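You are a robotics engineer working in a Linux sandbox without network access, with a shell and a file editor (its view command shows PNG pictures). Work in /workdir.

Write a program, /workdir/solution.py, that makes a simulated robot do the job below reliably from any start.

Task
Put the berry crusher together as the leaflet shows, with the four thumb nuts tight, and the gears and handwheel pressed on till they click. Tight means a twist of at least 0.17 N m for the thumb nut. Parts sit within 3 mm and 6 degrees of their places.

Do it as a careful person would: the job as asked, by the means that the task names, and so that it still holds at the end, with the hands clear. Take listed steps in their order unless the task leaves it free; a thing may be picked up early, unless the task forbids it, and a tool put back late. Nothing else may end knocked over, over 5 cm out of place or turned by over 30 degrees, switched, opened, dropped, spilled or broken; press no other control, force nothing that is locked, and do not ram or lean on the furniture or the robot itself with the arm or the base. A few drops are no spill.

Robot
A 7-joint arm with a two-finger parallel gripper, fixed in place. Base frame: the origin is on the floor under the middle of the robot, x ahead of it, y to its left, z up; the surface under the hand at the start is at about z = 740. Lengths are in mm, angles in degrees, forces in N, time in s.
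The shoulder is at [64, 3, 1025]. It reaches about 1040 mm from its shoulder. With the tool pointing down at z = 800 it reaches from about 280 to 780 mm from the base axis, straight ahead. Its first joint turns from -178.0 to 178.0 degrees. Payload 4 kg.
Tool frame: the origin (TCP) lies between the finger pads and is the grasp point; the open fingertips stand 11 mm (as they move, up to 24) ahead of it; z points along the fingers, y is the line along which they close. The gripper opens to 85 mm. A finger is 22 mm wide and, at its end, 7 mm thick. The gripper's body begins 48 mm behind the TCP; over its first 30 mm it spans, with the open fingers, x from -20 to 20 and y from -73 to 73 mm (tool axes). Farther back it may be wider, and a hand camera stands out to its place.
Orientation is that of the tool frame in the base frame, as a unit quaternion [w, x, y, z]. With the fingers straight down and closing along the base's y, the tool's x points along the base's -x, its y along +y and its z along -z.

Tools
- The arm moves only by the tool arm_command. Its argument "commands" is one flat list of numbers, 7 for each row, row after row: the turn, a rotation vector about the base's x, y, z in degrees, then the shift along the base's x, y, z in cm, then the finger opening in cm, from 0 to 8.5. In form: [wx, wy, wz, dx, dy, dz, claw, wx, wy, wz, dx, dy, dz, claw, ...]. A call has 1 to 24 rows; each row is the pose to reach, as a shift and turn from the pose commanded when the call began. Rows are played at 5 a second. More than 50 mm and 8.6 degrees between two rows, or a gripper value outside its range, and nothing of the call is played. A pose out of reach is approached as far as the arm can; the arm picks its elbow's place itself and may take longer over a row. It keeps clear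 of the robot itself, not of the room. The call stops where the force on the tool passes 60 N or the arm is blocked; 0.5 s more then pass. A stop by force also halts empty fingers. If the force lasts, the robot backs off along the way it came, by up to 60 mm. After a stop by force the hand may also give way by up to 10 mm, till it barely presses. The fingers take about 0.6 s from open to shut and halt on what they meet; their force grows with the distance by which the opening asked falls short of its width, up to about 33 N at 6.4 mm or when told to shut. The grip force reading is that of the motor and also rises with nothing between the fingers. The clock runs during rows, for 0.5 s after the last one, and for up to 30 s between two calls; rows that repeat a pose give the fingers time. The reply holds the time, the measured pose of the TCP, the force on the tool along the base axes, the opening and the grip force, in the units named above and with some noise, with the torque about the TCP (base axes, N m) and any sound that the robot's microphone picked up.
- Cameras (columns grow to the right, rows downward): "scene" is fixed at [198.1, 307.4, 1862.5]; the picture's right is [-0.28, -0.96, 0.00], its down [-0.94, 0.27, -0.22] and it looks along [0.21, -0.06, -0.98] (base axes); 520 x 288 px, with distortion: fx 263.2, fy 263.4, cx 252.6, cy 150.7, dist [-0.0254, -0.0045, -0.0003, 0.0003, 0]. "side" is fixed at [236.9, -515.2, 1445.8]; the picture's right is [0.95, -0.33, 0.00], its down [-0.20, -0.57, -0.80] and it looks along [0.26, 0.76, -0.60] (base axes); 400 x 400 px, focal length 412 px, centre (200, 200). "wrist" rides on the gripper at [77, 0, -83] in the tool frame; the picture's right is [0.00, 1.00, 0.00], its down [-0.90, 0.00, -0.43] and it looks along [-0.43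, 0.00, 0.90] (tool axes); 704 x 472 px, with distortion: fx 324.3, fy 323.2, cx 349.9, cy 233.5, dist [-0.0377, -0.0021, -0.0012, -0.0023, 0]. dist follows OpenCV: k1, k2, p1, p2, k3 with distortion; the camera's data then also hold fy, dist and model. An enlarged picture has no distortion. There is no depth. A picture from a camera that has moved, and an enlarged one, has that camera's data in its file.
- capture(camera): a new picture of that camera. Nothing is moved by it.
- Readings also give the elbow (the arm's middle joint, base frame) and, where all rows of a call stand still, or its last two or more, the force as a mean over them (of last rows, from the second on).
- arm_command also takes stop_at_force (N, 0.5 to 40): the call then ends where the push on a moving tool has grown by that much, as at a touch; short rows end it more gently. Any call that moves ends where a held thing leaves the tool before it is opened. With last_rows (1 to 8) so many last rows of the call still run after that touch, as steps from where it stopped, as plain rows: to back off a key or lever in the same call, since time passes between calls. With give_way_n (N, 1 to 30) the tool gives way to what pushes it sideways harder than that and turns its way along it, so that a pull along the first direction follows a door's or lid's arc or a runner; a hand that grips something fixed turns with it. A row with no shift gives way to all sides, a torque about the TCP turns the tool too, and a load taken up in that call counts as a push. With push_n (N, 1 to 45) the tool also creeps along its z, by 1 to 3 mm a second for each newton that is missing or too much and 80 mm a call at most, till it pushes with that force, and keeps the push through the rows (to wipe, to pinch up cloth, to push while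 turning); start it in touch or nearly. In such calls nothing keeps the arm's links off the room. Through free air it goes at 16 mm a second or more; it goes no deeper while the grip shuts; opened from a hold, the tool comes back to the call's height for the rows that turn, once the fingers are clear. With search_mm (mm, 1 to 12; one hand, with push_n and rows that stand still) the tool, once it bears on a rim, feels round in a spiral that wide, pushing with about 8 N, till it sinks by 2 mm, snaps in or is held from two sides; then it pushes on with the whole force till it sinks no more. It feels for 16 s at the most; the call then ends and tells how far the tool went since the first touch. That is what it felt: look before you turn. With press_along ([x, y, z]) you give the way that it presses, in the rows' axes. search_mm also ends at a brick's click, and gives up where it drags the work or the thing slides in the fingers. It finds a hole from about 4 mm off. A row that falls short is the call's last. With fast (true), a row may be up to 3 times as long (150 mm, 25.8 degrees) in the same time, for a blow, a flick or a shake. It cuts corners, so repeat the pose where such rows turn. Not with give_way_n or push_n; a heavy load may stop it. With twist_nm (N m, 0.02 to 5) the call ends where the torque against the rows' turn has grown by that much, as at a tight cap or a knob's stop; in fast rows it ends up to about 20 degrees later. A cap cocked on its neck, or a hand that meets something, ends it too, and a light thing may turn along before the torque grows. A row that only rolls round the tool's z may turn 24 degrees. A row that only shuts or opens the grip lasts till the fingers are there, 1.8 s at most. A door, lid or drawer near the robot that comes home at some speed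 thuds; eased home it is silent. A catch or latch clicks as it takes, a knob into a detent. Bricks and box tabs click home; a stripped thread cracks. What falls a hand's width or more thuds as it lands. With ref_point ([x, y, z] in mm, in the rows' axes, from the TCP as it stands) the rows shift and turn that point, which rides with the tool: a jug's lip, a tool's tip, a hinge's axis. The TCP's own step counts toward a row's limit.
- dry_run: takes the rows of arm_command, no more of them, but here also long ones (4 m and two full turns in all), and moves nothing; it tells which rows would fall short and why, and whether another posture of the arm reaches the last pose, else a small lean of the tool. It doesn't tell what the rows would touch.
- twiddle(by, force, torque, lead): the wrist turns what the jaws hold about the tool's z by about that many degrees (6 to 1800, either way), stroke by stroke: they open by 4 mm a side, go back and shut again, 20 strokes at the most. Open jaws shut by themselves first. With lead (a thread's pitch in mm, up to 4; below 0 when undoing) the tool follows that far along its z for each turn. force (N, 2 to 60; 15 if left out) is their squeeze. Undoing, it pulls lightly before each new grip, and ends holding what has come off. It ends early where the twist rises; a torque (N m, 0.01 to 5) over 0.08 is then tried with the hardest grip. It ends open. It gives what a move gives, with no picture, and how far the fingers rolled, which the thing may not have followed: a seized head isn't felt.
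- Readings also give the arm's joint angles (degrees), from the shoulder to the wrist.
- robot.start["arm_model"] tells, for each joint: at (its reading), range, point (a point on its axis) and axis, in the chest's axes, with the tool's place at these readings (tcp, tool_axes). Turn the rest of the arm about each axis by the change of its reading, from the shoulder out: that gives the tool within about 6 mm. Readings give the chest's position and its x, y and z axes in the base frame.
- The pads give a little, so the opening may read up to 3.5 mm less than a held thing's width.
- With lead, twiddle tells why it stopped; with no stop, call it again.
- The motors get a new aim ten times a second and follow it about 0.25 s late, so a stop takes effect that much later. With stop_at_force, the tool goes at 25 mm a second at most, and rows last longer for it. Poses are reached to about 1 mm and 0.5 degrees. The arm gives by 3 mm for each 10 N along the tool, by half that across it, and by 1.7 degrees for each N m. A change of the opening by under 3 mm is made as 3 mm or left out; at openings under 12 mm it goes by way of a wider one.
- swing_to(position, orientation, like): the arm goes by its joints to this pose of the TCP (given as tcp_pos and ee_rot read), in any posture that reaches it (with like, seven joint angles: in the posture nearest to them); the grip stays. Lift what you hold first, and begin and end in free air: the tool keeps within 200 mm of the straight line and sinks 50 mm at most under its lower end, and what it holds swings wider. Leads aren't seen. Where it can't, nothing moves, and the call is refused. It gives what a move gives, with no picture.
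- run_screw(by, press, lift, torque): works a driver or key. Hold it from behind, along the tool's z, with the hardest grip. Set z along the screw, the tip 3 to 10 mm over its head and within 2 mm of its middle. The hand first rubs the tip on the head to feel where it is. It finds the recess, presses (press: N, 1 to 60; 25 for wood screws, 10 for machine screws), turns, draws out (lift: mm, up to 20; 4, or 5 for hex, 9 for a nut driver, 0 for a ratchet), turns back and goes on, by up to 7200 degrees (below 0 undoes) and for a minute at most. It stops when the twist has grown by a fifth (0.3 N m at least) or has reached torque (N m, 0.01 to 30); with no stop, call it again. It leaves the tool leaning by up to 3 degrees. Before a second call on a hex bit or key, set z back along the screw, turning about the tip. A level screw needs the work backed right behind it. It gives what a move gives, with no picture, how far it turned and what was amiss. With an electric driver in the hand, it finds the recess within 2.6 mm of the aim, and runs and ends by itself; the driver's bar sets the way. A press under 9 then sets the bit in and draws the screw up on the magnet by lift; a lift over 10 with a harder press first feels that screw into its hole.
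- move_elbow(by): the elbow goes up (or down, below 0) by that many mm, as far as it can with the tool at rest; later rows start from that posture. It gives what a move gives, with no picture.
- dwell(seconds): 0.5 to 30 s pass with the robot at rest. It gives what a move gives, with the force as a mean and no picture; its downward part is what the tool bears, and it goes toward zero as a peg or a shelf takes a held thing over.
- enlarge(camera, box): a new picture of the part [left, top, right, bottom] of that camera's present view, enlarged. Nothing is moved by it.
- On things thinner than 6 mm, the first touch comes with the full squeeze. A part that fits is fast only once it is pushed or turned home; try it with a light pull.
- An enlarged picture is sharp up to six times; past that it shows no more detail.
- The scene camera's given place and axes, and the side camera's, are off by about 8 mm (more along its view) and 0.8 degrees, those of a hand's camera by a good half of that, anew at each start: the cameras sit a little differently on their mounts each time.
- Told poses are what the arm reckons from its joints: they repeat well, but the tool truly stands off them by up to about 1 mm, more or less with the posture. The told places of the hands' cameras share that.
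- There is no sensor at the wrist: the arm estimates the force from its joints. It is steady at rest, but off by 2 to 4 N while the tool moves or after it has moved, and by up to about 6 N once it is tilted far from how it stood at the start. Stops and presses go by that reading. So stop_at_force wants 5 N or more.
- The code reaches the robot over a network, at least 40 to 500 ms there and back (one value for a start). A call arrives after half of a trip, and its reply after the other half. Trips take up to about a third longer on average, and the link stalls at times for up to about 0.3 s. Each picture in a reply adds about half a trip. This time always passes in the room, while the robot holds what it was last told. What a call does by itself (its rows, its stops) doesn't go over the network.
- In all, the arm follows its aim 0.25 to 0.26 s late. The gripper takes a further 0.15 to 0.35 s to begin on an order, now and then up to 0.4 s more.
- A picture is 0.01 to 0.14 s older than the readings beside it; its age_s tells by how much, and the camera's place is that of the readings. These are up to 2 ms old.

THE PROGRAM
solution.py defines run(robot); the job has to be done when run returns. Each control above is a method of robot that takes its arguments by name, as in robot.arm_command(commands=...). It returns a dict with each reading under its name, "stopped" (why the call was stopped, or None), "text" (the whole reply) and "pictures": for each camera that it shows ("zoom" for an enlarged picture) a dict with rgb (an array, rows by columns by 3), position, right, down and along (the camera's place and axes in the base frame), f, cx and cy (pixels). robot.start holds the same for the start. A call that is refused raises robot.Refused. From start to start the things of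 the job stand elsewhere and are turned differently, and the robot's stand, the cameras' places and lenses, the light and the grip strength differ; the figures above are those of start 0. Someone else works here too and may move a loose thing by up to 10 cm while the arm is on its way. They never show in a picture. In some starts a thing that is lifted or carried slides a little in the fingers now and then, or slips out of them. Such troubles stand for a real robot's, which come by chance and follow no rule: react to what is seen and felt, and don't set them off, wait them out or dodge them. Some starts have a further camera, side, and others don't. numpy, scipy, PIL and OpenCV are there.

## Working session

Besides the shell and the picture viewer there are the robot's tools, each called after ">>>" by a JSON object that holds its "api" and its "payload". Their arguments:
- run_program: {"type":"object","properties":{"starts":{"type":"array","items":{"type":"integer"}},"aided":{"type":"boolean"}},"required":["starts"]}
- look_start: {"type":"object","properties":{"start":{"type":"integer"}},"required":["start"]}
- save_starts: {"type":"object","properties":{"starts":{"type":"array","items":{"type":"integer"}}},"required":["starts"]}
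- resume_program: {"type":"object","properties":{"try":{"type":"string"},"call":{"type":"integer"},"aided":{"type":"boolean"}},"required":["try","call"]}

Start 0 reads:
time: 0.0
tcp_pos: [458.7, 25.1, 1125.0]
ee_rot: [-0.001, 0.0, 1.0, 0.0]
contact_force: [0.0, 0.0, 0.0]
moment: [0.0, 0.0, 0.0]
width: 85.3
grasp_force: 0.0
joint angles: [130.0, -31.3, 90.5, 80.3, 31.6, 98.0, 145.5]
elbow: [205.9, -156.0, 1387.9]
chest position: [0.0, -0.2, 1024.9]
chest axes: [[1.0, 0.0004, 0.0], [-0.0004, 1.0, 0.0], [0.0, 0.0, 1.0]]
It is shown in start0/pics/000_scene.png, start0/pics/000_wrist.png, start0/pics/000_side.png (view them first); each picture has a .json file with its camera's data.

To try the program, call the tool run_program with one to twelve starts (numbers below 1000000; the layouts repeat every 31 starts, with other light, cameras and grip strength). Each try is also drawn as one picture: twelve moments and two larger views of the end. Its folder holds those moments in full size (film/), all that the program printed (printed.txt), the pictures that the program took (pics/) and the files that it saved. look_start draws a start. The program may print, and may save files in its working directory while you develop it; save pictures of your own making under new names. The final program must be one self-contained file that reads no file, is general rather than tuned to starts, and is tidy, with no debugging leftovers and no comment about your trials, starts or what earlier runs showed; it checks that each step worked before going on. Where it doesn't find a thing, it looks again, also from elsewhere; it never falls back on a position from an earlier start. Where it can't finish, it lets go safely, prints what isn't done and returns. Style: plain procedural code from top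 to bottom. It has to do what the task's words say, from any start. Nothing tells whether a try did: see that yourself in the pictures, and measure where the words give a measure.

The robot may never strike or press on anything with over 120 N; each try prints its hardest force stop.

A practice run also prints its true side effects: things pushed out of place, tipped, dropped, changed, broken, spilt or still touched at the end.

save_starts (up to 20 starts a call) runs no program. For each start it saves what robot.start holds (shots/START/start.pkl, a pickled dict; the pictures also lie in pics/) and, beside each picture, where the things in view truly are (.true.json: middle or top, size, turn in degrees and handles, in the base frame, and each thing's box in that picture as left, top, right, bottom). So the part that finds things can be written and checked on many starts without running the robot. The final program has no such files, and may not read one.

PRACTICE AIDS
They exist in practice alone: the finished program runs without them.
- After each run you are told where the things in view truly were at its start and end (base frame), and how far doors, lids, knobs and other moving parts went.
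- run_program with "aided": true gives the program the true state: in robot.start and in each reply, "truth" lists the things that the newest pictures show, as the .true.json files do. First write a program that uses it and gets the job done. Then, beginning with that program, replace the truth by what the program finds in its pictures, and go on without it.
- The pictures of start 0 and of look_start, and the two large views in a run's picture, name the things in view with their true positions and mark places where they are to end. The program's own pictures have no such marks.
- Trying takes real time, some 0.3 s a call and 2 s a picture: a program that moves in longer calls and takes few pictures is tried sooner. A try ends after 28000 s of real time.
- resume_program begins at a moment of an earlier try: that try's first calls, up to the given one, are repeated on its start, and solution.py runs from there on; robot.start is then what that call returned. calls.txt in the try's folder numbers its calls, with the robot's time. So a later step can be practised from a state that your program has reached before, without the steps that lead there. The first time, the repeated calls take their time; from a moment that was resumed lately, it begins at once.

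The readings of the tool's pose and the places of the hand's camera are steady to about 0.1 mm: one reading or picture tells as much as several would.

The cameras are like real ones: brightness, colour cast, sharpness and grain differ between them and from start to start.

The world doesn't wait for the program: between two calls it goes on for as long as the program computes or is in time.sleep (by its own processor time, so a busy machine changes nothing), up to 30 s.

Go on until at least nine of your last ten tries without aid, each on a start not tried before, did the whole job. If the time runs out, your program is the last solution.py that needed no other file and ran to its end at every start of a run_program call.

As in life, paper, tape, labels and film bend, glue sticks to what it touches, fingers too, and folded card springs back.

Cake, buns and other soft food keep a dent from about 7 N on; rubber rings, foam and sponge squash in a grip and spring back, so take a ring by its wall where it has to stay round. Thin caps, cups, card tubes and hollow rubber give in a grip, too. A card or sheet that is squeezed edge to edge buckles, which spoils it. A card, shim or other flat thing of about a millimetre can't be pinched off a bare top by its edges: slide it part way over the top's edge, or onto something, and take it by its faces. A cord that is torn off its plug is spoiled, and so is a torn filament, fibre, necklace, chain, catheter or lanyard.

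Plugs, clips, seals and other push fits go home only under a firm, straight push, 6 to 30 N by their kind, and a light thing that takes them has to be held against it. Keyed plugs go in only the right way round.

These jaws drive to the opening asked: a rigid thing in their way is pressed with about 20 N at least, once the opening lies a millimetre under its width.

```bash
cd /workdir; ls -laR . | head -50; for f in start0/pics/*.json; do echo $f; cat $f; echo; done; nproc; free -g; python3 -V
```

```text
.:
total 16
drwxr-xr-x  4 agent agent 4096 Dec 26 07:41 .
drwxr-xr-x 22 root  root  4096 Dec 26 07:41 ..
drwxr-xr-x  2 agent agent 4096 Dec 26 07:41 pics
drwxr-xr-x  3 agent agent 4096 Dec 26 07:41 start0

./pics:
total 8
drwxr-xr-x 2 agent agent 4096 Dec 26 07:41 .
drwxr-xr-x 4 agent agent 4096 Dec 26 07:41 ..

./start0:
total 12
drwxr-xr-x 3 agent agent 4096 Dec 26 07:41 .
drwxr-xr-x 4 agent agent 4096 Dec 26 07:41 ..
drwxr-xr-x 2 agent agent 4096 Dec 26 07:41 pics

./start0/pics:
total 996
drwxr-xr-x 2 agent agent   4096 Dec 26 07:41 .
drwxr-xr-x 3 agent agent   4096 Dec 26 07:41 ..
-rw-r--r-- 1 agent agent    277 Jan  1  1970 000_scene.json
-rw-r--r-- 1 agent agent 243561 Jan  1  1970 000_scene.png
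-rw-r--r-- 1 agent agent    195 Jan  1  1970 000_side.json
-rw-r--r-- 1 agent agent 273128 Jan  1  1970 000_side.png
-rw-r--r-- 1 agent agent    273 Jan  1  1970 000_wrist.json
-rw-r--r-- 1 agent agent 477371 Jan  1  1970 000_wrist.png
start0/pics/000_scene.json
{"position": [198.1, 307.4, 1862.5], "right": [-0.2757, -0.9612, 0.0], "down": [-0.9377, 0.2689, -0.2201], "along": [0.2116, -0.0607, -0.9755], "f": 263.2, "cx": 252.6, "cy": 150.7, "fy": 263.4, "dist": [-0.0254, -0.0045, -0.0003, 0.0003, 0], "model": "radial", "age_s": 0.114}
start0/pics/000_side.json
{"position": [236.9, -515.2, 1445.8], "right": [0.9455, -0.3257, 0.0], "down": [-0.1961, -0.569, -0.7986], "along": [0.2601, 0.755, -0.6019], "f": 412.0, "cx": 200.0, "cy": 200.0, "age_s": 0.105}
start0/pics/000_wrist.json
{"position": [381.9, 25.0, 1208.3], "right": [0.0011, 1.0, 0.0012], "down": [0.9031, -0.0016, 0.4294], "along": [0.4294, 0.0007, -0.9031], "f": 324.3, "cx": 349.9, "cy": 233.5, "fy": 323.2, "dist": [-0.0377, -0.0021, -0.0012, -0.0023, 0], "model": "radial", "age_s": 0.126}
2
               total        used        free      shared  buff/cache   available
Mem:               3           0           3           0           0           3
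Swap:              0           0           0
Python 3.13.15
```

View /workdir/start0/pics/000_scene.png

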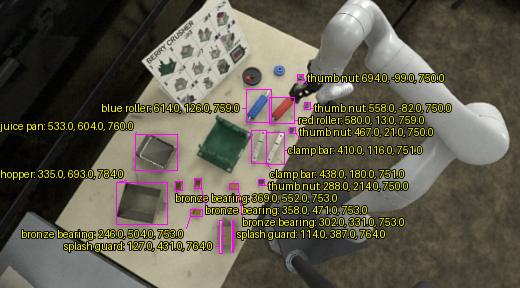

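View /workdir/start0/pics/000_wrist.png

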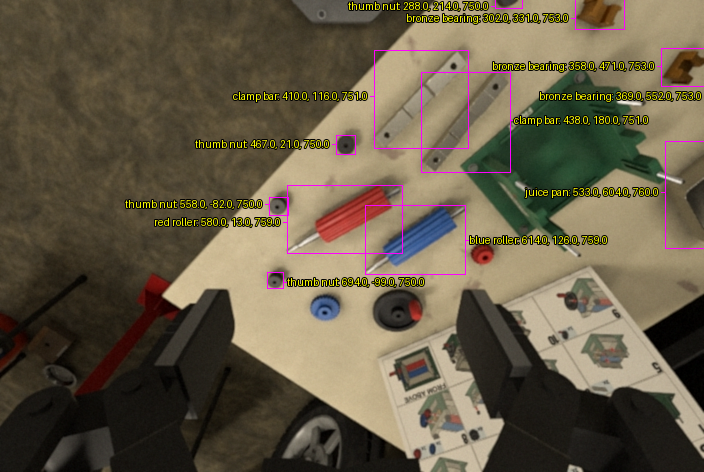

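View /workdir/start0/pics/000_side.png

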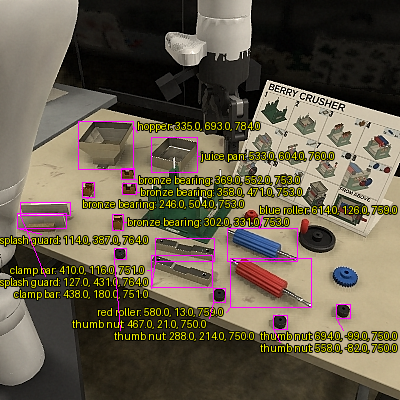

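>>> {"api": "save_starts", "payload": {"starts": [0,1,2,3,4,5,6,7,8,9,10,11,12,13,14,15]}}

```text
shots/0: start.pkl, pics/000_scene.true.json, pics/000_wrist.true.json, pics/000_side.true.json
shots/1: start.pkl, pics/000_scene.true.json, pics/000_wrist.true.json, pics/000_side.true.json
shots/2: start.pkl, pics/000_scene.true.json, pics/000_wrist.true.json, pics/000_side.true.json
shots/3: start.pkl, pics/000_scene.true.json, pics/000_wrist.true.json, pics/000_side.true.json
shots/4: start.pkl, pics/000_scene.true.json, pics/000_wrist.true.json, pics/000_side.true.json
shots/5: start.pkl, pics/000_scene.true.json, pics/000_wrist.true.json, pics/000_side.true.json
shots/6: start.pkl, pics/000_scene.true.json, pics/000_wrist.true.json, pics/000_side.true.json
shots/7: start.pkl, pics/000_scene.true.json, pics/000_wrist.true.json, pics/000_side.true.json
shots/8: start.pkl, pics/000_scene.true.json, pics/000_wrist.true.json, pics/000_side.true.json
shots/9: start.pkl, pics/000_scene.true.json, pics/000_wrist.true.json, pics/000_side.true.json
shots/10: start.pkl, pics/000_scene.true.json, pics/000_wrist.true.json, pics/000_side.true.json
shots/11: start.pkl, pics/000_scene.true.json, pics/000_wrist.true.json, pics/000_side.true.json
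shots/12: start.pkl, pics/000_scene.true.json, pics/000_wrist.true.json, pics/000_side.true.json
shots/13: start.pkl, pics/000_scene.true.json, pics/000_wrist.true.json, pics/000_side.true.json
shots/14: start.pkl, pics/000_scene.true.json, pics/000_wrist.true.json, pics/000_side.true.json
shots/15: start.pkl, pics/000_scene.true.json, pics/000_wrist.true.json, pics/000_side.true.json
```

```bash
cd /workdir; ls -R shots | head -40; cat shots/0/*.true.json shots/0/pics/*.true.json 2>/dev/null| head -c 9000; pip list 2>/dev/null
```

```text
shots:
0
1
10
11
12
13
14
15
2
3
4
5
6
7
8
9

shots/0:
pics
start.pkl

shots/0/pics:
000_scene.json
000_scene.png
000_scene.true.json
000_side.json
000_side.png
000_side.true.json
000_wrist.json
000_wrist.png
000_wrist.true.json

shots/1:
pics
start.pkl

shots/1/pics:
000_scene.json
000_scene.png
{"time_s": 0.0, "things": [{"name": "juice pan", "centre": [533.0, 604.0, 760.0], "size": [106.0, 140.0, 40.0], "yaw": -42.0, "tilt": 0, "foot_top_z": [740.0, 780.0], "box": [135, 134, 177, 170]}, {"name": "bronze bearing", "centre": [369.0, 552.0, 753.0], "size": [21.0, 36.0, 26.0], "yaw": 73.0, "tilt": 0, "foot_top_z": [740.0, 766.0], "box": [175, 181, 182, 190]}, {"name": "bronze bearing", "centre": [358.0, 471.0, 753.0], "size": [21.0, 36.0, 26.0], "yaw": -113.0, "tilt": 0, "foot_top_z": [740.0, 766.0], "box": [194, 178, 201, 188]}, {"name": "bronze bearing", "centre": [302.0, 331.0, 753.0], "size": [21.0, 36.0, 26.0], "yaw": 164.0, "tilt": 0, "foot_top_z": [740.0, 766.0], "box": [229, 183, 238, 189]}, {"name": "bronze bearing", "centre": [246.0, 504.0, 753.0], "size": [21.0, 36.0, 26.0], "yaw": 152.0, "tilt": 0, "foot_top_z": [740.0, 766.0], "box": [190, 209, 202, 216]}, {"name": "splash guard", "centre": [114.0, 387.0, 764.0], "size":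 [122.0, 6.0, 40.0], "yaw": -16.0, "tilt": 0, "foot_top_z": [744.0, 784.0], "box": [232, 220, 233, 252]}, {"name": "clamp bar", "centre": [410.0, 116.0, 751.0], "size": [20.0, 144.0, 22.0], "yaw": 47.0, "tilt": 0, "foot_top_z": [740.0, 762.0], "box": [266, 132, 284, 164]}, {"name": "splash guard", "centre": [127.0, 431.0, 764.0], "size": [122.0, 6.0, 40.0], "yaw": -16.0, "tilt": 0, "foot_top_z": [744.0, 784.0], "box": [219, 220, 222, 253]}, {"name": "clamp bar", "centre": [438.0, 180.0, 751.0], "size": [20.0, 144.0, 22.0], "yaw": -125.0, "tilt": 0, "foot_top_z": [740.0, 762.0], "box": [251, 130, 266, 163]}, {"name": "red roller", "centre": [580.0, 13.0, 759.0], "size": [39.0, 39.0, 202.0], "yaw": 34.0, "tilt": 90, "foot_top_z": [740.0, 779.0], "box": [269, 97, 294, 123]}, {"name": "blue roller", "centre": [614.0, 126.0, 759.0], "size": [39.0, 39.0, 182.0], "yaw": 40.0, "tilt": 90, "foot_top_z": [740.0, 779.0], "box": [246, 89, 271, 122]}, {"name": "hopper", "centre": [335.0, 693.0, 784.0], "size": [156.0, 132.0, 88.0], "yaw": -117.0, "tilt": 0, "foot_top_z": [740.0, 828.0], "box": [116, 182, 167, 224]}, {"name": "thumb nut", "centre": [467.0, 21.0, 750.0], "size": [25.0, 25.0, 19.0], "yaw": 47.0, "tilt": 0, "foot_top_z": [740.0, 759.0], "box": [289, 127, 295, 133]}, {"name": "thumb nut", "centre": [288.0, 214.0, 750.0], "size": [25.0, 25.0, 19.0], "yaw": 48.0, "tilt": 0, "foot_top_z": [740.0, 759.0], "box": [258, 179, 264, 185]}, {"name": "thumb nut", "centre": [694.0, -99.0, 750.0], "size": [25.0, 25.0, 19.0], "yaw": -7.0, "tilt": 0, "foot_top_z": [740.0, 759.0], "box": [297, 74, 303, 80]}, {"name": "thumb nut", "centre": [558.0, -82.0, 750.0], "size": [25.0, 25.0, 19.0], "yaw": -92.0, "tilt": 0, "foot_top_z": [740.0, 759.0], "box": [304, 102, 310, 109]}]}{"time_s": 0.0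, "things": [{"name": "juice pan", "centre": [533.0, 604.0, 760.0], "size": [106.0, 140.0, 40.0], "yaw": -42.0, "tilt": 0, "foot_top_z": [740.0, 780.0], "box": [151, 137, 197, 172]}, {"name": "bronze bearing", "centre": [369.0, 552.0, 753.0], "size": [21.0, 36.0, 26.0], "yaw": 73.0, "tilt": 0, "foot_top_z": [740.0, 766.0], "box": [121, 168, 134, 179]}, {"name": "bronze bearing", "centre": [358.0, 471.0, 753.0], "size": [21.0, 36.0, 26.0], "yaw": -113.0, "tilt": 0, "foot_top_z": [740.0, 766.0], "box": [122, 183, 136, 194]}, {"name": "bronze bearing", "centre": [302.0, 331.0, 753.0], "size": [21.0, 36.0, 26.0], "yaw": 164.0, "tilt": 0, "foot_top_z": [740.0, 766.0], "box": [112, 214, 123, 230]}, {"name": "bronze bearing", "centre": [246.0, 504.0, 753.0], "size": [21.0, 36.0, 26.0], "yaw": 152.0, "tilt": 0, "foot_top_z": [740.0, 766.0], "box": [82, 182, 94, 197]}, {"name": "splash guard", "centre": [114.0, 387.0, 764.0], "size": [122.0, 6.0, 40.0], "yaw": -16.0, "tilt": 0, "foot_top_z": [744.0, 784.0], "box": [17, 213, 66, 228]}, {"name": "clamp bar", "centre": [410.0, 116.0, 751.0], "size": [20.0, 144.0, 22.0], "yaw": 47.0, "tilt": 0, "foot_top_z": [740.0, 762.0], "box": [151, 255, 212, 287]}, {"name": "splash guard", "centre": [127.0, 431.0, 764.0], "size": [122.0, 6.0, 40.0], "yaw": -16.0, "tilt": 0, "foot_top_z": [744.0, 784.0], "box": [20, 202, 70, 215]}, {"name": "clamp bar", "centre": [438.0, 180.0, 751.0], "size": [20.0, 144.0, 22.0], "yaw": -125.0, "tilt": 0, "foot_top_z": [740.0, 762.0], "box": [155, 238, 214, 261]}, {"name": "red roller", "centre": [580.0, 13.0, 759.0], "size": [39.0, 39.0, 202.0], "yaw": 34.0, "tilt": 90, "foot_top_z": [740.0, 779.0], "box": [230, 258, 311, 307]}, {"name": "blue roller", "centre": [614.0, 126.0, 759.0], "size": [39.0, 39.0, 182.0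], "yaw": 40.0, "tilt": 90, "foot_top_z": [740.0, 779.0], "box": [227, 228, 297, 261]}, {"name": "hopper", "centre": [335.0, 693.0, 784.0], "size": [156.0, 132.0, 88.0], "yaw": -117.0, "tilt": 0, "foot_top_z": [740.0, 828.0], "box": [78, 121, 133, 169]}, {"name": "thumb nut", "centre": [467.0, 21.0, 750.0], "size": [25.0, 25.0, 19.0], "yaw": 47.0, "tilt": 0, "foot_top_z": [740.0, 759.0], "box": [213, 288, 225, 302]}, {"name": "thumb nut", "centre": [288.0, 214.0, 750.0], "size": [25.0, 25.0, 19.0], "yaw": 48.0, "tilt": 0, "foot_top_z": [740.0, 759.0], "box": [114, 248, 126, 259]}, {"name": "thumb nut", "centre": [694.0, -99.0, 750.0], "size": [25.0, 25.0, 19.0], "yaw": -7.0, "tilt": 0, "foot_top_z": [740.0, 759.0], "box": [336, 304, 350, 318]}, {"name": "thumb nut", "centre": [558.0, -82.0, 750.0], "size": [25.0, 25.0, 19.0], "yaw": -92.0, "tilt": 0, "foot_top_z": [740.0, 759.0], "box": [273, 315, 287, 329]}]}{"time_s": 0.0, "things": [{"name": "juice pan", "centre": [533.0, 604.0, 760.0], "size": [106.0, 140.0, 40.0], "yaw": -42.0, "tilt": 0, "foot_top_z": [740.0, 780.0], "box": [665, 141, 719, 248]}, {"name": "bronze bearing", "centre": [369.0, 552.0, 753.0], "size": [21.0, 36.0, 26.0], "yaw": 73.0, "tilt": 0, "foot_top_z": [740.0, 766.0], "box": [710, 82, 716, 91]}, {"name": "bronze bearing", "centre": [358.0, 471.0, 753.0], "size": [21.0, 36.0, 26.0], "yaw": -113.0, "tilt": 0, "foot_top_z": [740.0, 766.0], "box": [661, 48, 709, 86]}, {"name": "bronze bearing", "centre": [302.0, 331.0, 753.0], "size": [21.0, 36.0, 26.0], "yaw": 164.0, "tilt": 0, "foot_top_z": [740.0, 766.0], "box": [575, -5, 624, 29]}, {"name": "bronze bearing", "centre": [246.0, 504.0, 753.0], "size": [21.0, 36.0, 26.0], "yaw": 152.0, "tilt": 0, "foot_top_z": [740.0, 766.0]}, {"name": "splash guard",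 "centre": [114.0, 387.0, 764.0], "size": [122.0, 6.0, 40.0], "yaw": -16.0, "tilt": 0, "foot_top_z": [744.0, 784.0]}, {"name": "clamp bar", "centre": [410.0, 116.0, 751.0], "size": [20.0, 144.0, 22.0], "yaw": 47.0, "tilt": 0, "foot_top_z": [740.0, 762.0], "box": [374, 50, 468, 148]}, {"name": "splash guard", "centre": [127.0, 431.0, 764.0], "size": [122.0, 6.0, 40.0], "yaw": -16.0, "tilt": 0, "foot_top_z": [744.0, 784.0]}, {"name": "clamp bar", "centre": [438.0, 180.0, 751.0], "size": [20.0, 144.0, 22.0], "yaw": -125.0, "tilt": 0, "foot_top_z": [740.0, 762.0], "box": [421, 72, 510, 172]}, {"name": "red roller", "centre": [580.0, 13.0, 759.0], "size": [39.0, 39.0, 202.0], "yaw": 34.0, "tilt": 90, "foot_top_z": [740.0, 779.0], "box": [287, 185, 402, 253]}, {"name": "blue roller", "centre": [614.0, 126.0, 759.0], "size": [39.0, 39.0, 182.0], "yaw": 40.0, "tilt": 90, "foot_top_z": [740.0, 779.0], "box": [365, 205, 465, 274]}, {"name": "hopper", "centre": [335.0, 693.0, 784.0], "size": [156.0, 132.0, 88.0], "yaw": -117.0, "tilt": 0, "foot_top_z": [740.0, 828.0]}, {"name": "thumb nut", "centre": [467.0, 21.0, 750.0], "size": [25.0, 25.0, 19.0], "yaw": 47.0, "tilt": 0, "foot_top_z": [740.0, 759.0], "box": [336, 135, 355, 154]}, {"name": "thumb nut", "centre": [288.0, 214.0, 750.0], "size": [25.0, 25.0, 19.0], "yaw": 48.0, "tilt": 0, "foot_top_z": [740.0, 759.0], "box": [495, -20, 522, 8]}, {"name": "thumb nut", "centre": [694.0, -99.0, 750.0], "size": [25.0, 25.0, 19.0], "yaw": -7.0, "tilt": 0, "foot_top_z": [740.0, 759.0], "box": [267, 272, 283, 288]}, {"name": "thumb nut", "centre": [558.0, -82.0, 750.0], "size": [25.0, 25.0, 19.0], "yaw": -92.0, "tilt": 0, "foot_top_z": [740.0, 759.0], "box": [269, 197, 288, 215]}]}
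```

```bash
cd /workdir; python3 -c "
import pickle,numpy as np
d=pickle.load(open('shots/0/start.pkl','rb'))
for k,v in d.items():
    if k=='pictures':
        for c,p in v.items(): print(c,{a:(b.shape if hasattr(b,'shape') else b) for a,b in p.items()})
    else: print(k,repr(v))
import cv2,scipy,PIL;print(cv2.__version__,scipy.__version__,np.__version__,PIL.__version__)
"; python3 -m pip list 2>/dev/null; python3 -c "import matplotlib" ; which gcc g++ cc
python3 - <<E
import pickle,cv2,numpy as np
ims=[]
for s in range(16):
    d=pickle.load(open(f'/workdir/shots/{s}/start.pkl','rb'))
    print(s,list(d['pictures']),d['tcp_pos'],d['pictures']['scene']['position'],d['chest position'] if 'chest position' in d else None)
    im=d['pictures']['scene']['rgb'][:,:,::-1].copy()
    cv2.putText(im,str(s),(5,20),0,0.7,(0,255,255),2)
    ims.append(im)
cv2.imwrite('/tmp/m.png',np.vstack([np.hstack(ims[i*3:i*3+3]) for i in range(4)]))
E
```

```text
stopped None
text 'time: 0.0\ntcp_pos: [458.7, 25.1, 1125.0]\nee_rot: [-0.001, 0.0, 1.0, 0.0]\ncontact_force: [0.0, 0.0, 0.0]\nmoment: [0.0, 0.0, 0.0]\nwidth: 85.3\ngrasp_force: 0.0\njoint angles: [130.0, -31.3, 90.5, 80.3, 31.6, 98.0, 145.5]\nelbow: [205.9, -156.0, 1387.9]\nchest position: [0.0, -0.2, 1024.9]\nchest axes: [[1.0, 0.0004, 0.0], [-0.0004, 1.0, 0.0], [0.0, 0.0, 1.0]]'
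time 0.0
tcp_pos [458.7, 25.1, 1125.0]
ee_rot [-0.001, 0.0, 1.0, 0.0]
contact_force [0.0, 0.0, 0.0]
moment [0.0, 0.0, 0.0]
width 85.3
grasp_force 0.0
joint angles [130.0, -31.3, 90.5, 80.3, 31.6, 98.0, 145.5]
elbow [205.9, -156.0, 1387.9]
chest position [0.0, -0.2, 1024.9]
chest axes [[1.0, 0.0004, 0.0], [-0.0004, 1.0, 0.0], [0.0, 0.0, 1.0]]
scene {'position': (3,), 'right': (3,), 'down': (3,), 'along': (3,), 'f': 263.2, 'cx': 252.6, 'cy': 150.7, 'fy': 263.4, 'dist': (5,), 'model': 'radial', 'age_s': 0.114, 'rgb': (288, 520, 3)}
wrist {'position': (3,), 'right': (3,), 'down': (3,), 'along': (3,), 'f': 324.3, 'cx': 349.9, 'cy': 233.5, 'fy': 323.2, 'dist': (5,), 'model': 'radial', 'age_s': 0.126, 'rgb': (472, 704, 3)}
side {'position': (3,), 'right': (3,), 'down': (3,), 'along': (3,), 'f': 412.0, 'cx': 200.0, 'cy': 200.0, 'age_s': 0.105, 'rgb': (400, 400, 3)}
arm_model {'at': [129.95, -31.33, 90.51, 80.32, 31.59, 98.03, 145.53], 'range': [[-175.0, 175.0], [-126.0, 126.0], [-175.0, 175.0], [2.0, 145.0], [-175.0, 175.0], [-117.0, 117.0], [-175.0, 175.0]], 'point': [[60.0, 0.0, -128.4], [64.1, 3.5, 0.0], [139.2, -76.3, 179.7], [206.0, -156.0, 362.7], [372.8, -35.0, 395.0], [459.2, 24.5, 409.8], [458.9, 24.8, 242.3]], 'axis': [[0.0, 0.0, 1.0], [-0.7666, -0.6421, 0.0], [-0.3339, 0.3986, -0.8542], [-0.5417, 0.6605, 0.5199], [-0.8166, -0.5602, -0.1391], [-0.5658, 0.8245, 0.0013], [0.0012, -0.0007, 1.0]], 'slides': [False, False, False, False, False, False, False], 'tcp': [458.7, 24.9, 100.3], 'tool_axes': [[-1.0, 0.0001, 0.0012], [0.0001, 1.0, 0.0008], [-0.0012, 0.0007, -1.0]]}
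4.12.0 1.16.1 2.3.5 12.3.0
0 ['scene', 'wrist', 'side'] [458.7, 25.1, 1125.0] [ 198.1  307.4 1862.5] [0.0, -0.2, 1024.9]
1 ['scene', 'wrist', 'side'] [403.7, 140.4, 1106.3] [ 901.1  322.1 2224.7] [-0.0, 0.2, 1024.8]
2 ['scene', 'wrist', 'side'] [454.2, -71.0, 1135.8] [ 681.2  342.7 1946.2] [-0.1, 0.1, 1024.7]
3 ['scene', 'wrist', 'side'] [458.0, 39.7, 1121.5] [ 144.3  190.1 1917.9] [-0.1, -0.0, 1024.9]
4 ['scene', 'wrist', 'side'] [374.0, 41.4, 1130.8] [ 390.  -239.8 2247.1] [-0.1, 0.2, 1024.9]
5 ['scene', 'wrist', 'side'] [454.9, 67.9, 1109.1] [ 190.8  181.9 1902.8] [0.1, -0.0, 1024.8]
6 ['scene', 'wrist', 'side'] [342.6, 155.1, 1139.7] [ 230.2  409.  1916.5] [-0.1, -0.0, 1025.0]
7 ['scene', 'wrist', 'side'] [401.2, 224.1, 1101.3] [ 746.7  172.1 1858.1] [-0.0, -0.0, 1024.8]
8 ['scene', 'wrist', 'side'] [389.6, 244.1, 1118.0] [ 368.5  -95.9 1852.8] [0.0, -0.1, 1024.7]
9 ['scene', 'wrist', 'side'] [437.6, 229.4, 1078.1] [ 822.9  303.9 2202.8] [-0.2, 0.2, 1024.8]
10 ['scene', 'wrist', 'side'] [22.7, 375.0, 1111.3] [ 359.7    6.3 1909.3] [0.1, -0.1, 1024.7]
11 ['scene', 'wrist', 'side'] [281.0, 250.0, 1123.5] [ 693.4  345.  2233.2] [0.1, 0.1, 1024.9]
12 ['scene', 'wrist', 'side'] [486.3, 242.1, 1056.3] [ 657.9  539.7 1902. ] [-0.2, 0.0, 1024.8]
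13 ['scene', 'wrist', 'side'] [374.2, 40.8, 1137.9] [ 415.4  236.5 1903.9] [-0.1, 0.0, 1024.9]
14 ['scene', 'wrist', 'side'] [458.0, -46.1, 1055.0] [ 686.4  204.4 1904. ] [-0.0, -0.2, 1024.8]
15 ['scene', 'wrist', 'side'] [408.9, 255.5, 1095.3] [ 578.8  629.2 2222.6] [0.2, 0.2, 1024.8]Traceback (most recent call last):
  File "<string>", line 1, in <module>
    import matplotlib
ModuleNotFoundError: No module named 'matplotlib'
which: no gcc in (/usr/local/sbin:/usr/local/bin:/usr/sbin:/usr/bin:/sbin:/bin)
which: no g++ in (/usr/local/sbin:/usr/local/bin:/usr/sbin:/usr/bin:/sbin:/bin)
which: no cc in (/usr/local/sbin:/usr/local/bin:/usr/sbin:/usr/bin:/sbin:/bin)
```

View /tmp/m.png

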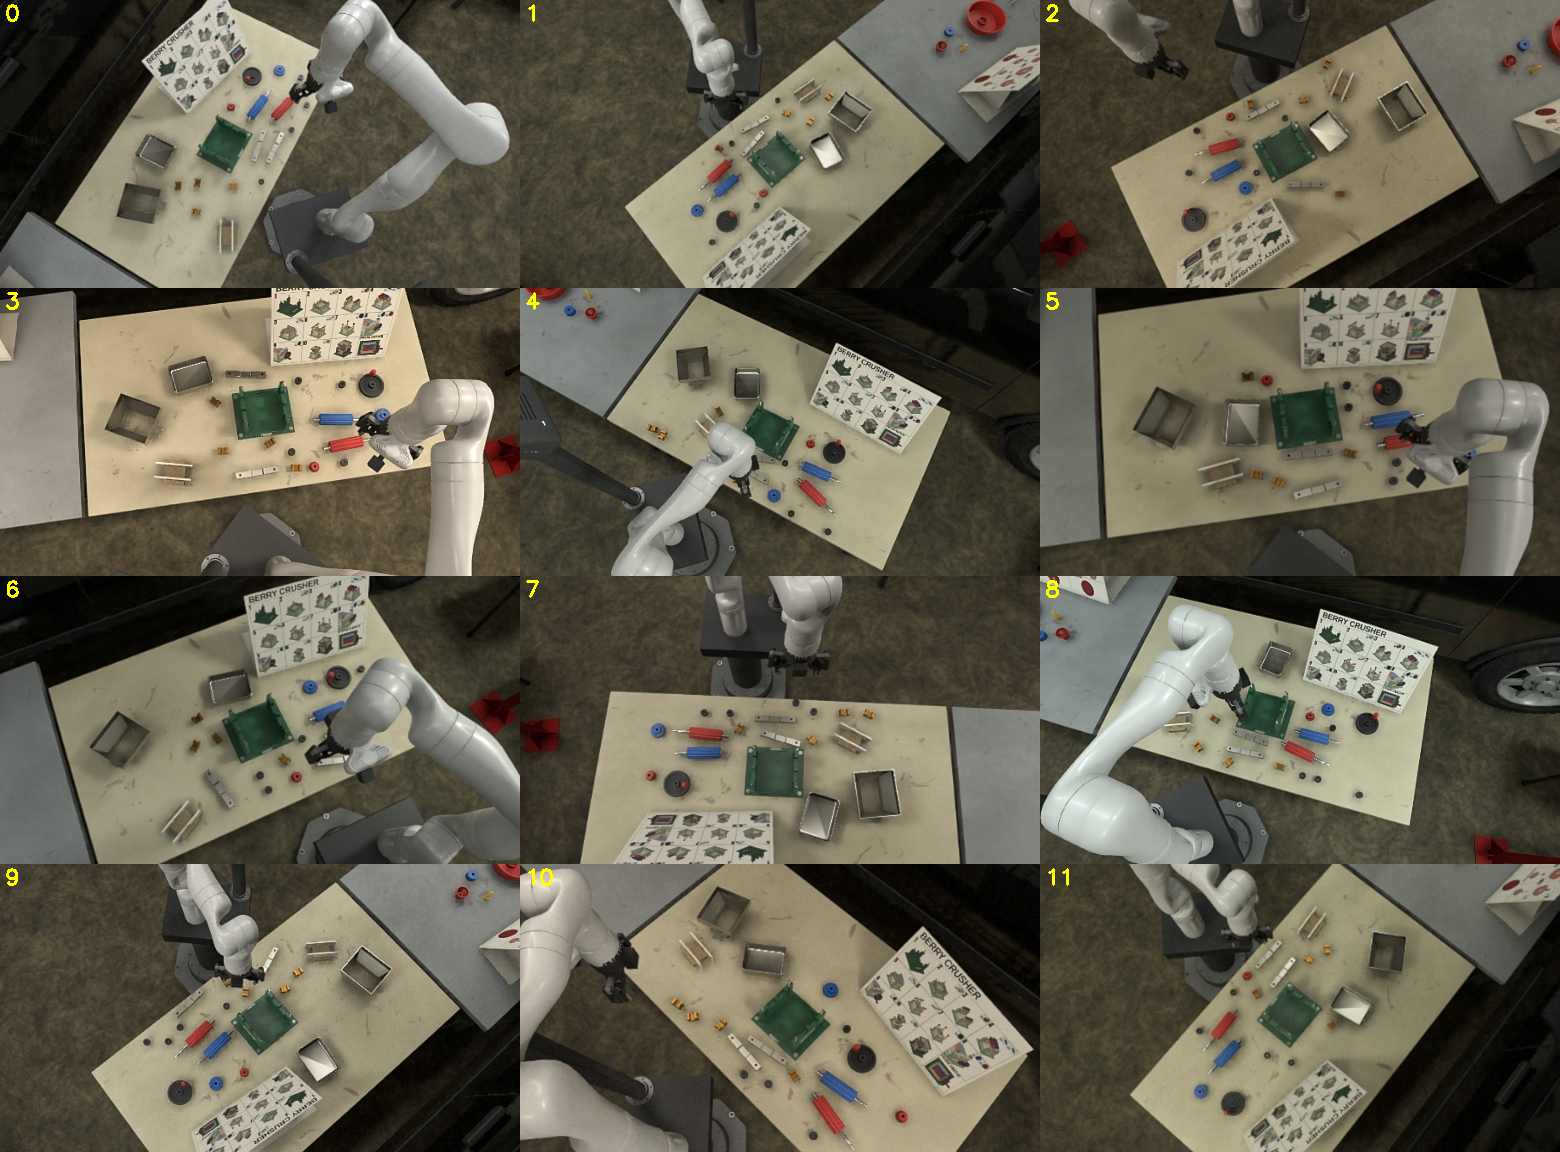

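```bash
cd /workdir; cat > solution.py <<'E'
import numpy as np, cv2, pickle
from scipy.spatial.transform import Rotation as Rot

def run(robot):
    def save(name, p):
        cv2.imwrite(name + '.png', p['rgb'][:, :, ::-1])
    r = robot.enlarge(camera='side', box=[240, 75, 400, 235])
    print(r['text']); print({k:v for k,v in r['pictures']['zoom'].items() if k!='rgb'}, r['pictures']['zoom']['rgb'].shape)
    save('z_side', r['pictures']['zoom'])
    r = robot.enlarge(camera='scene', box=[135, 0, 255, 115])
    save('z_scene', r['pictures']['zoom'])
    r = robot.enlarge(camera='wrist', box=[440, 60, 680, 270])
    print({k:v for k,v in r['pictures']['zoom'].items() if k!='rgb'}, r['pictures']['zoom']['rgb'].shape)
    save('z_wrist', r['pictures']['zoom'])
    r = robot.arm_command(commands=[0,0,0,0,0,1,8.5])
    print(r['text'], list(r), list(r.get('pictures',{})))
    r = robot.capture(camera='wrist')
    print(r['text'], list(r), list(r.get('pictures',{})))
    print(robot.start.get('truth'))
    print(robot.dry_run(commands=[0,0,0,10,0,-30,8.5, 0,0,0,60,0,-30,8.5]))
    print([a for a in dir(robot) if not a.startswith('_')])
E
```

```text
(no output)
```

>>> {"api": "run_program", "payload": {"starts": [0], "aided": true}}

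```text
start 0: the program ran to its end; ended at 1 s after 6 calls; force stops 0; side effects: none; picture: runs/002_start0/film.png
truly, at the start (base frame, mm): juice pan middle [533.0, 604.0, 760.0], turned -42.0 degrees; bronze bearing middle [369.0, 552.0, 753.0], turned 73.0 degrees; bronze bearing middle [358.0, 471.0, 753.0], turned -113.0 degrees; bronze bearing middle [302.0, 331.0, 753.0], turned 164.0 degrees; bronze bearing middle [246.0, 504.0, 753.0], turned 152.0 degrees; splash guard middle [114.0, 387.0, 764.0], turned -16.0 degrees; clamp bar middle [410.0, 116.0, 751.0], turned 47.0 degrees; splash guard middle [127.0, 431.0, 764.0], turned -16.0 degrees; clamp bar middle [438.0, 180.0, 751.0], turned -125.0 degrees; red roller middle [580.0, 13.0, 759.0], turned 34.0 degrees; blue roller middle [614.0, 126.0, 759.0], turned 40.0 degrees; hopper middle [335.0, 693.0, 784.0], turned -117.0 degrees; thumb nut middle [467.0, 21.0, 750.0], turned 47.0 degrees; thumb nut middle [288.0, 214.0, 750.0], turned 48.0 degrees; thumb nut middle [694.0, -99.0, 750.0], turned -7.0 degrees; thumb nut middle [558.0, -82.0, 750.0], turned -92.0 degrees
truly, at the end (base frame, mm): juice pan middle [533.0, 604.0, 760.0], turned -42.0 degrees; bronze bearing middle [369.0, 552.0, 753.0], turned 73.0 degrees; bronze bearing middle [358.0, 471.0, 753.0], turned -113.0 degrees; bronze bearing middle [302.0, 331.0, 753.0], turned 164.0 degrees; bronze bearing middle [246.0, 504.0, 753.0], turned 152.0 degrees; splash guard middle [114.0, 387.0, 764.0], turned -16.0 degrees; clamp bar middle [410.0, 116.0, 751.0], turned 47.0 degrees; splash guard middle [127.0, 431.0, 764.0], turned -16.0 degrees; clamp bar middle [438.0, 180.0, 751.0], turned -125.0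 degrees; red roller middle [580.0, 13.0, 759.0], turned 34.0 degrees; blue roller middle [614.0, 126.0, 759.0], turned 40.0 degrees; hopper middle [335.0, 693.0, 784.0], turned -117.0 degrees; thumb nut middle [467.0, 21.0, 750.0], turned 47.0 degrees; thumb nut middle [288.0, 214.0, 750.0], turned 48.0 degrees; thumb nut middle [694.0, -99.0, 750.0], turned -7.0 degrees; thumb nut middle [558.0, -82.0, 750.0], turned -92.0 degrees
aches the last pose from here)', 'would fall short': 'row 2 (row 2: joint 1 at its end (1 is at the shoulder); short by 276.0 mm and 0.0 degrees; no clear posture reaches the last pose from here)', 'truth': [{'name': 'juice pan', 'centre': [533.0, 604.0, 760.0], 'size': [106.0, 140.0, 40.0], 'yaw': -42.0, 'tilt': 0, 'foot_top_z': [740.0, 780.0]}, {'name': 'bronze bearing', 'centre': [369.0, 552.0, 753.0], 'size': [21.0, 36.0, 26.0], 'yaw': 73.0, 'tilt': 0, 'foot_top_z': [740.0, 766.0]}, {'name': 'bronze bearing', 'centre': [358.0, 471.0, 753.0], 'size': [21.0, 36.0, 26.0], 'yaw': -113.0, 'tilt': 0, 'foot_top_z': [740.0, 766.0]}, {'name': 'bronze bearing', 'centre': [302.0, 331.0, 753.0], 'size': [21.0, 36.0, 26.0], 'yaw': 164.0, 'tilt': 0, 'foot_top_z': [740.0, 766.0]}, {'name': 'bronze bearing', 'centre': [246.0, 504.0, 753.0], 'size': [21.0, 36.0, 26.0], 'yaw': 152.0, 'tilt': 0, 'foot_top_z': [740.0, 766.0]}, {'name': 'splash guard', 'centre': [114.0, 387.0, 764.0], 'size': [122.0, 6.0, 40.0], 'yaw': -16.0, 'tilt': 0, 'foot_top_z': [744.0, 784.0]}, {'name': 'clamp bar', 'centre': [410.0, 116.0, 751.0], 'size': [20.0, 144.0, 22.0], 'yaw': 47.0, 'tilt': 0, 'foot_top_z': [740.0, 762.0]}, {'name': 'splash guard', 'centre': [127.0, 431.0, 764.0], 'size': [122.0, 6.0, 40.0], 'yaw': -16.0, 'tilt': 0, 'foot_top_z': [744.0, 784.0]}, {'name': 'clamp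 bar', 'centre': [438.0, 180.0, 751.0], 'size': [20.0, 144.0, 22.0], 'yaw': -125.0, 'tilt': 0, 'foot_top_z': [740.0, 762.0]}, {'name': 'red roller', 'centre': [580.0, 13.0, 759.0], 'size': [39.0, 39.0, 202.0], 'yaw': 34.0, 'tilt': 90, 'foot_top_z': [740.0, 779.0]}, {'name': 'blue roller', 'centre': [614.0, 126.0, 759.0], 'size': [39.0, 39.0, 182.0], 'yaw': 40.0, 'tilt': 90, 'foot_top_z': [740.0, 779.0]}, {'name': 'hopper', 'centre': [335.0, 693.0, 784.0], 'size': [156.0, 132.0, 88.0], 'yaw': -117.0, 'tilt': 0, 'foot_top_z': [740.0, 828.0]}, {'name': 'thumb nut', 'centre': [467.0, 21.0, 750.0], 'size': [25.0, 25.0, 19.0], 'yaw': 47.0, 'tilt': 0, 'foot_top_z': [740.0, 759.0]}, {'name': 'thumb nut', 'centre': [288.0, 214.0, 750.0], 'size': [25.0, 25.0, 19.0], 'yaw': 48.0, 'tilt': 0, 'foot_top_z': [740.0, 759.0]}, {'name': 'thumb nut', 'centre': [694.0, -99.0, 750.0], 'size': [25.0, 25.0, 19.0], 'yaw': -7.0, 'tilt': 0, 'foot_top_z': [740.0, 759.0]}, {'name': 'thumb nut', 'centre': [558.0, -82.0, 750.0], 'size': [25.0, 25.0, 19.0], 'yaw': -92.0, 'tilt': 0, 'foot_top_z': [740.0, 759.0]}], 'pictures': {}}
['Refused', 'start']
```

```bash
cd /workdir; ls -R runs | head -50; cut -c1-600 runs/002_start0/printed.txt; cat runs/002_start0/calls.txt
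```

```text
runs:
002_start0

runs/002_start0:
calls.txt
film
film.png
pics
printed.txt
solution.py
z_scene.png
z_side.png
z_wrist.png

runs/002_start0/film:
00_0s.png
01_0s.png
02_0s.png
03_0s.png
04_0s.png
05_0s.png
06_1s.png
07_1s.png
08_1s.png
09_1s.png
10_1s.png
11_1s.png

runs/002_start0/pics:
000_scene.json
000_scene.png
000_side.json
000_side.png
000_wrist.json
000_wrist.png
001_zoom.json
001_zoom.png
002_zoom.json
002_zoom.png
003_zoom.json
003_zoom.png
005_wrist.json
005_wrist.png
2.50 times; it has an f, cx and cy of its own
{'position': array([ 236.9, -515.2, 1445.8]), 'right': array([ 0.9455, -0.3257,  0.    ]), 'down': array([-0.1961, -0.569 , -0.7986]), 'along': array([ 0.2601,  0.755 , -0.6019]), 'f': 1030.0, 'cx': -100.0, 'cy': 312.5, 'age_s': 0.111} (400, 400, 3)
{'position': array([ 381.9,   24.8, 1208.3]), 'right': array([0.0013, 1.    , 0.001 ]), 'down': array([ 0.9032, -0.0016,  0.4293]), 'along': array([ 4.293e-01,  4.000e-04, -9.032e-01]), 'f': 683.3, 'cx': -117.1, 'cy': 391.2, 'age_s': 0.124} (474, 704, 3)
time: 1.1
tcp_pos: [458.4, 24.5, 1134.9]
ee_rot: [-0.001, 0.0, 1.0, 0.0]
contact_force: [-1.4, -0.9, -0.3]
moment: [0.28, -0.23, -0.11]
width: 85.3
grasp_force: 0.1
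joint angles: [130.3, -31.0, 90.3, 78.6, 31.5, 99.7, 146.0]
elbow: [206.1, -154.1, 1388.8]
joints allow a turn about the tool's z of: [350.0, -50.0]
chest position: [0.0, -0.2, 1024.9]
chest axes: [[1.0, 0.0, 0.0], [0.0, 1.0, 0.0], [0.0, 0.0, 1.0]] ['stopped', 'text', 'time', 'tcp_pos', 'ee_rot', 'contact_force', 'moment', 'width', 'grasp_force', 'joint angles', 'elbow', "joints allow a turn about the tool's z of", 'chest position', 'chest axes', 'truth', 'pictures'] []
taken ['stopped', 'text', 'taken', 'truth', 'pictures'] ['wrist']
[{'name': 'juice pan', 'centre': [533.0, 604.0, 760.0], 'size': [106.0, 140.0, 40.0], 'yaw': -42.0, 'tilt': 0, 'foot_top_z': [740.0, 780.0]}, {'name': 'bronze bearing', 'centre': [369.0, 552.0, 753.0], 'size': [21.0, 36.0, 26.0], 'yaw': 73.0, 'tilt': 0, 'foot_top_z': [740.0, 766.0]}, {'name': 'bronze bearing', 'centre': [358.0, 471.0, 753.0], 'size': [21.0, 36.0, 26.0], 'yaw': -113.0, 'tilt': 0, 'foot_top_z': [740.0, 766.0]}, {'name': 'bronze bearing', 'centre': [302.0, 331.0, 753.0], 'size': [21.0, 36.0, 26.0], 'yaw': 164.0, 'tilt': 0, 'foot_top_z': [740.0, 766.0]}, {'name': 'bronze bearing',
{'stopped': None, 'text': 'would fall short: row 2 (row 2: joint 1 at its end (1 is at the shoulder); short by 276.0 mm and 0.0 degrees; no clear posture reaches the last pose from here)', 'would fall short': 'row 2 (row 2: joint 1 at its end (1 is at the shoulder); short by 276.0 mm and 0.0 degrees; no clear posture reaches the last pose from here)', 'truth': [{'name': 'juice pan', 'centre': [533.0, 604.0, 760.0], 'size': [106.0, 140.0, 40.0], 'yaw': -42.0, 'tilt': 0, 'foot_top_z': [740.0, 780.0]}, {'name': 'bronze bearing', 'centre': [369.0, 552.0, 753.0], 'size': [21.0, 36.0, 26.0], 'yaw': 
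['Refused', 'start']
1 0.0 s enlarge
2 0.1 s enlarge
3 0.2 s enlarge
4 1.1 s arm_command
5 1.1 s capture
6 1.2 s dry_run
```

View /workdir/runs/002_start0/z_side.png

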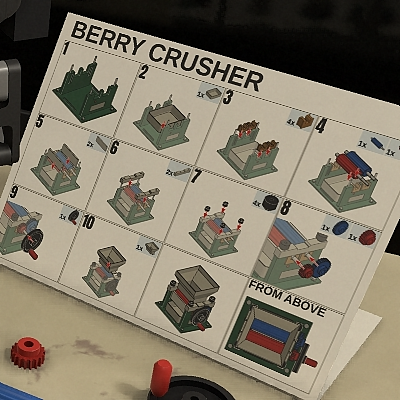

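```bash
cd /workdir; mkdir -p dev; cat > dev/base0.py <<'E'
import numpy as np, cv2, pickle
from scipy.spatial.transform import Rotation as Rot

CAM_POS = np.array([77.0, 0.0, -83.0])
class S: pass

def unit(v):
    v = np.asarray(v, float); return v / np.linalg.norm(v)
def rot_of(q):
    return Rot.from_quat([q[1], q[2], q[3], q[0]]).as_matrix()
def quat_of(R):
    x, y, z, w = Rot.from_matrix(R).as_quat(); return [float(w), float(x), float(y), float(z)]
def note(r):
    if 'tcp_pos' in r:
        S.r = r; S.p = np.array(r['tcp_pos'], float); S.R = rot_of(r['ee_rot'])
    return r
def init(robot):
    S.robot = robot; note(robot.start); S.w = 85.0
def rows_to(p, R, w, step=45.0, ang=8.0):
    dp = np.asarray(p, float) - S.p
    rv = Rot.from_matrix(R @ S.R.T).as_rotvec(degrees=True)
    n = int(max(1, np.ceil(np.linalg.norm(dp) / step), np.ceil(np.linalg.norm(rv) / ang)))
    return n, dp, rv
def move(p, R=None, w=None, step=45.0, **kw):
    R = S.R if R is None else R
    if w is not None: S.w = w
    while True:
        n, dp, rv = rows_to(p, R, S.w, step)
        m = min(n, 24)
        rows = []
        for i in range(1, m + 1):
            rows += list(rv * i / n) + list(dp * i / n / 10) + [S.w / 10]
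        r = note(S.robot.arm_command(commands=[float(v) for v in rows], **kw))
        if r['stopped']: print('STOP', r['stopped'])
        if m == n or r['stopped']: return r
def down(yaw):
    """tool pointing down, tool x (camera side) toward yaw"""
    c, s = np.cos(np.radians(yaw)), np.sin(np.radians(yaw))
    x = np.array([c, s, 0]); z = np.array([0, 0, -1.0])
    return np.column_stack([x, np.cross(z, x), z])
def cam_pose(eye, target, up):
    a = unit(np.array(target, float) - eye)
    right = unit(np.cross(a, up)); dn = np.cross(a, right)
    C = np.column_stack([right, dn, a])
    Ct = np.column_stack([[0, 1, 0], [-0.903, 0, -0.4294], [-0.4294, 0, 0.903]])
    R = Rot.from_matrix(C @ Ct.T).as_matrix()
    return np.array(eye, float) - R @ CAM_POS, R
def save(name, p):
    cv2.imwrite(name + '.png', p['rgb'][:, :, ::-1])
    pickle.dump({**p, 'tcp': S.p, 'R': S.R}, open(name + '.pkl', 'wb'))
def project(pic, P):
    P = np.atleast_2d(P) - pic['position']
    x, y = P @ pic['right'] / (P @ pic['along']), P @ pic['down'] / (P @ pic['along'])
    if 'dist' in pic:
        k1, k2, p1, p2, k3 = pic['dist']; r2 = x * x + y * y; k = 1 + r2 * (k1 + r2 * (k2 + r2 * k3))
        x, y = x * k + 2 * p1 * x * y + p2 * (r2 + 2 * x * x), y * k + p1 * (r2 + 2 * y * y) + 2 * p2 * x * y
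    return np.column_stack([pic['cx'] + pic['f'] * x, pic['cy'] + pic.get('fy', pic['f']) * y])
def ray(pic, uv):
    uv = np.atleast_2d(np.asarray(uv, float))
    K = np.array([[pic['f'], 0, pic['cx']], [0, pic.get('fy', pic['f']), pic['cy']], [0, 0, 1]])
    xy = cv2.undistortPoints(uv[:, None, :], K, np.array(pic.get('dist', [0.0] * 5), float))[:, 0]
    return xy[:, :1] * pic['right'] + xy[:, 1:] * pic['down'] + pic['along']
def on_plane(pic, uv, z):
    d = ray(pic, uv)
    return pic['position'] + d * ((z - pic['position'][2]) / d[:, 2])[:, None]
E
python3 - <<'E'
import sys; sys.path.insert(0,'/workdir/dev')
from base0 import *
d=pickle.load(open('/workdir/shots/0/start.pkl','rb'))
w=d['pictures']['wrist']; sc=d['pictures']['scene']; sd=d['pictures']['side']
print(on_plane(w,[[378,357],[592,266],[462,166],[575,72],[534,241],[398,311],[324,307],[483,255]],740))
def tri(a,ua,b,ub):
    A=np.zeros((3,3));B=np.zeros(3)
    for p,u in((a,ua),(b,ub)):
        r=unit(ray(p,u)[0]);M=np.eye(3)-np.outer(r,r);A+=M;B+=M@p['position']
    return np.linalg.solve(A,B)
print(tri(sc,[142,62],sd,[240+66/2.5,75+12/2.5]))
E
```

```text
[[875.36995249  80.69507043 740.        ]
 [668.22704194 445.19839751 740.        ]
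 [495.06507898 189.9124607  740.        ]
 [367.08109985 325.52914532 740.        ]
 [619.00811017 328.45806708 740.        ]
 [760.97232184 112.54868872 740.        ]
 [751.31753539 -21.28199143 740.        ]
 [644.89244414 247.47207701 740.        ]]
[818.23194757 554.01075256 993.07065872]
```

```bash
cd /workdir; cat dev/base0.py > solution.py; cat >> solution.py <<'E'
def run(robot):
    init(robot)
    a=np.array([668,445,740.]); b=np.array([875,81,740.]); t=np.array([818,554,993.])
    u=unit(b-a); v=t-a; v=v-u*(v@u); H=np.linalg.norm(v); v=v/H; W=np.linalg.norm(b-a)
    n=np.cross(u,v)
    c=(a+b)/2+v*H/2
    p,R=cam_pose(c+n*330+[0,0,60],c,[0,0,-1])
    print(p,R)
    r=move(p,R); print(r['text'])
    pic=robot.capture(camera='wrist')['pictures']['wrist']; save('leaf',pic)
    for j in range(3):
        for i in range(4):
            q=a+u*W*(i+0.5)/4+v*H*(0.15+0.285*(2-j))
            p,R=cam_pose(q+n*250+[0,0,60],q,[0,0,-1])
            r=move(p,R)
            z=robot.enlarge(camera='wrist',box=[352-120,236-80,352+120,236+80])['pictures']['zoom']
            z['rgb']=z['rgb'][::-1,::-1]
            save(f'panel{j*4+i+1}',z)
E
```

```text
(no output)
```

>>> {"api": "run_program", "payload": {"starts": [0]}}

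```text
start 0: the program ran to its end; ended at 17 s after 26 calls; force stops 0; side effects: none; picture: runs/003_start0/film.png
truly, at the start (base frame, mm): juice pan middle [533.0, 604.0, 760.0], turned -42.0 degrees; bronze bearing middle [369.0, 552.0, 753.0], turned 73.0 degrees; bronze bearing middle [358.0, 471.0, 753.0], turned -113.0 degrees; bronze bearing middle [302.0, 331.0, 753.0], turned 164.0 degrees; bronze bearing middle [246.0, 504.0, 753.0], turned 152.0 degrees; splash guard middle [114.0, 387.0, 764.0], turned -16.0 degrees; clamp bar middle [410.0, 116.0, 751.0], turned 47.0 degrees; splash guard middle [127.0, 431.0, 764.0], turned -16.0 degrees; clamp bar middle [438.0, 180.0, 751.0], turned -125.0 degrees; red roller middle [580.0, 13.0, 759.0], turned 34.0 degrees; blue roller middle [614.0, 126.0, 759.0], turned 40.0 degrees; hopper middle [335.0, 693.0, 784.0], turned -117.0 degrees; thumb nut middle [467.0, 21.0, 750.0], turned 47.0 degrees; thumb nut middle [288.0, 214.0, 750.0], turned 48.0 degrees; thumb nut middle [694.0, -99.0, 750.0], turned -7.0 degrees; thumb nut middle [558.0, -82.0, 750.0], turned -92.0 degrees
truly, at the end (base frame, mm): juice pan middle [533.0, 604.0, 760.0], turned -42.0 degrees; bronze bearing middle [369.0, 552.0, 753.0], turned 73.0 degrees; bronze bearing middle [358.0, 471.0, 753.0], turned -113.0 degrees; bronze bearing middle [302.0, 331.0, 753.0], turned 164.0 degrees; bronze bearing middle [246.0, 504.0, 753.0], turned 152.0 degrees; splash guard middle [114.0, 387.0, 764.0], turned -16.0 degrees; clamp bar middle [410.0, 116.0, 751.0], turned 47.0 degrees; splash guard middle [127.0, 431.0, 764.0], turned -16.0 degrees; clamp bar middle [438.0, 180.0, 751.0], turned -125.0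 degrees; red roller middle [580.0, 13.0, 759.0], turned 34.0 degrees; blue roller middle [614.0, 126.0, 759.0], turned 40.0 degrees; hopper middle [335.0, 693.0, 784.0], turned -117.0 degrees; thumb nut middle [467.0, 21.0, 750.0], turned 47.0 degrees; thumb nut middle [288.0, 214.0, 750.0], turned 48.0 degrees; thumb nut middle [694.0, -99.0, 750.0], turned -7.0 degrees; thumb nut middle [558.0, -82.0, 750.0], turned -92.0 degrees
[ 708.01441923  226.89693621 1070.78173935] [[-0.81187175 -0.49433761  0.31063578]
 [-0.4616963   0.86927     0.17665277]
 [-0.35735247  0.         -0.9339696 ]]
time: 2.2
tcp_pos: [708.6, 226.7, 1070.2]
ee_rot: [0.174, -0.251, 0.951, 0.047]
contact_force: [-1.7, -0.2, -0.3]
moment: [-0.11, -0.25, -0.05]
width: 85.3
grasp_force: 0.1
joint angles: [171.4, -53.2, 103.3, 51.0, 57.8, 83.2, 167.4]
elbow: [392.0, -36.0, 1282.0]
joints allow a turn about the tool's z of: [350.0, -10.0]
chest position: [0.0, -0.2, 1024.9]
chest axes: [[1.0, 0.0, 0.0], [0.0, 1.0, 0.0], [0.0, 0.0, 1.0]]
```

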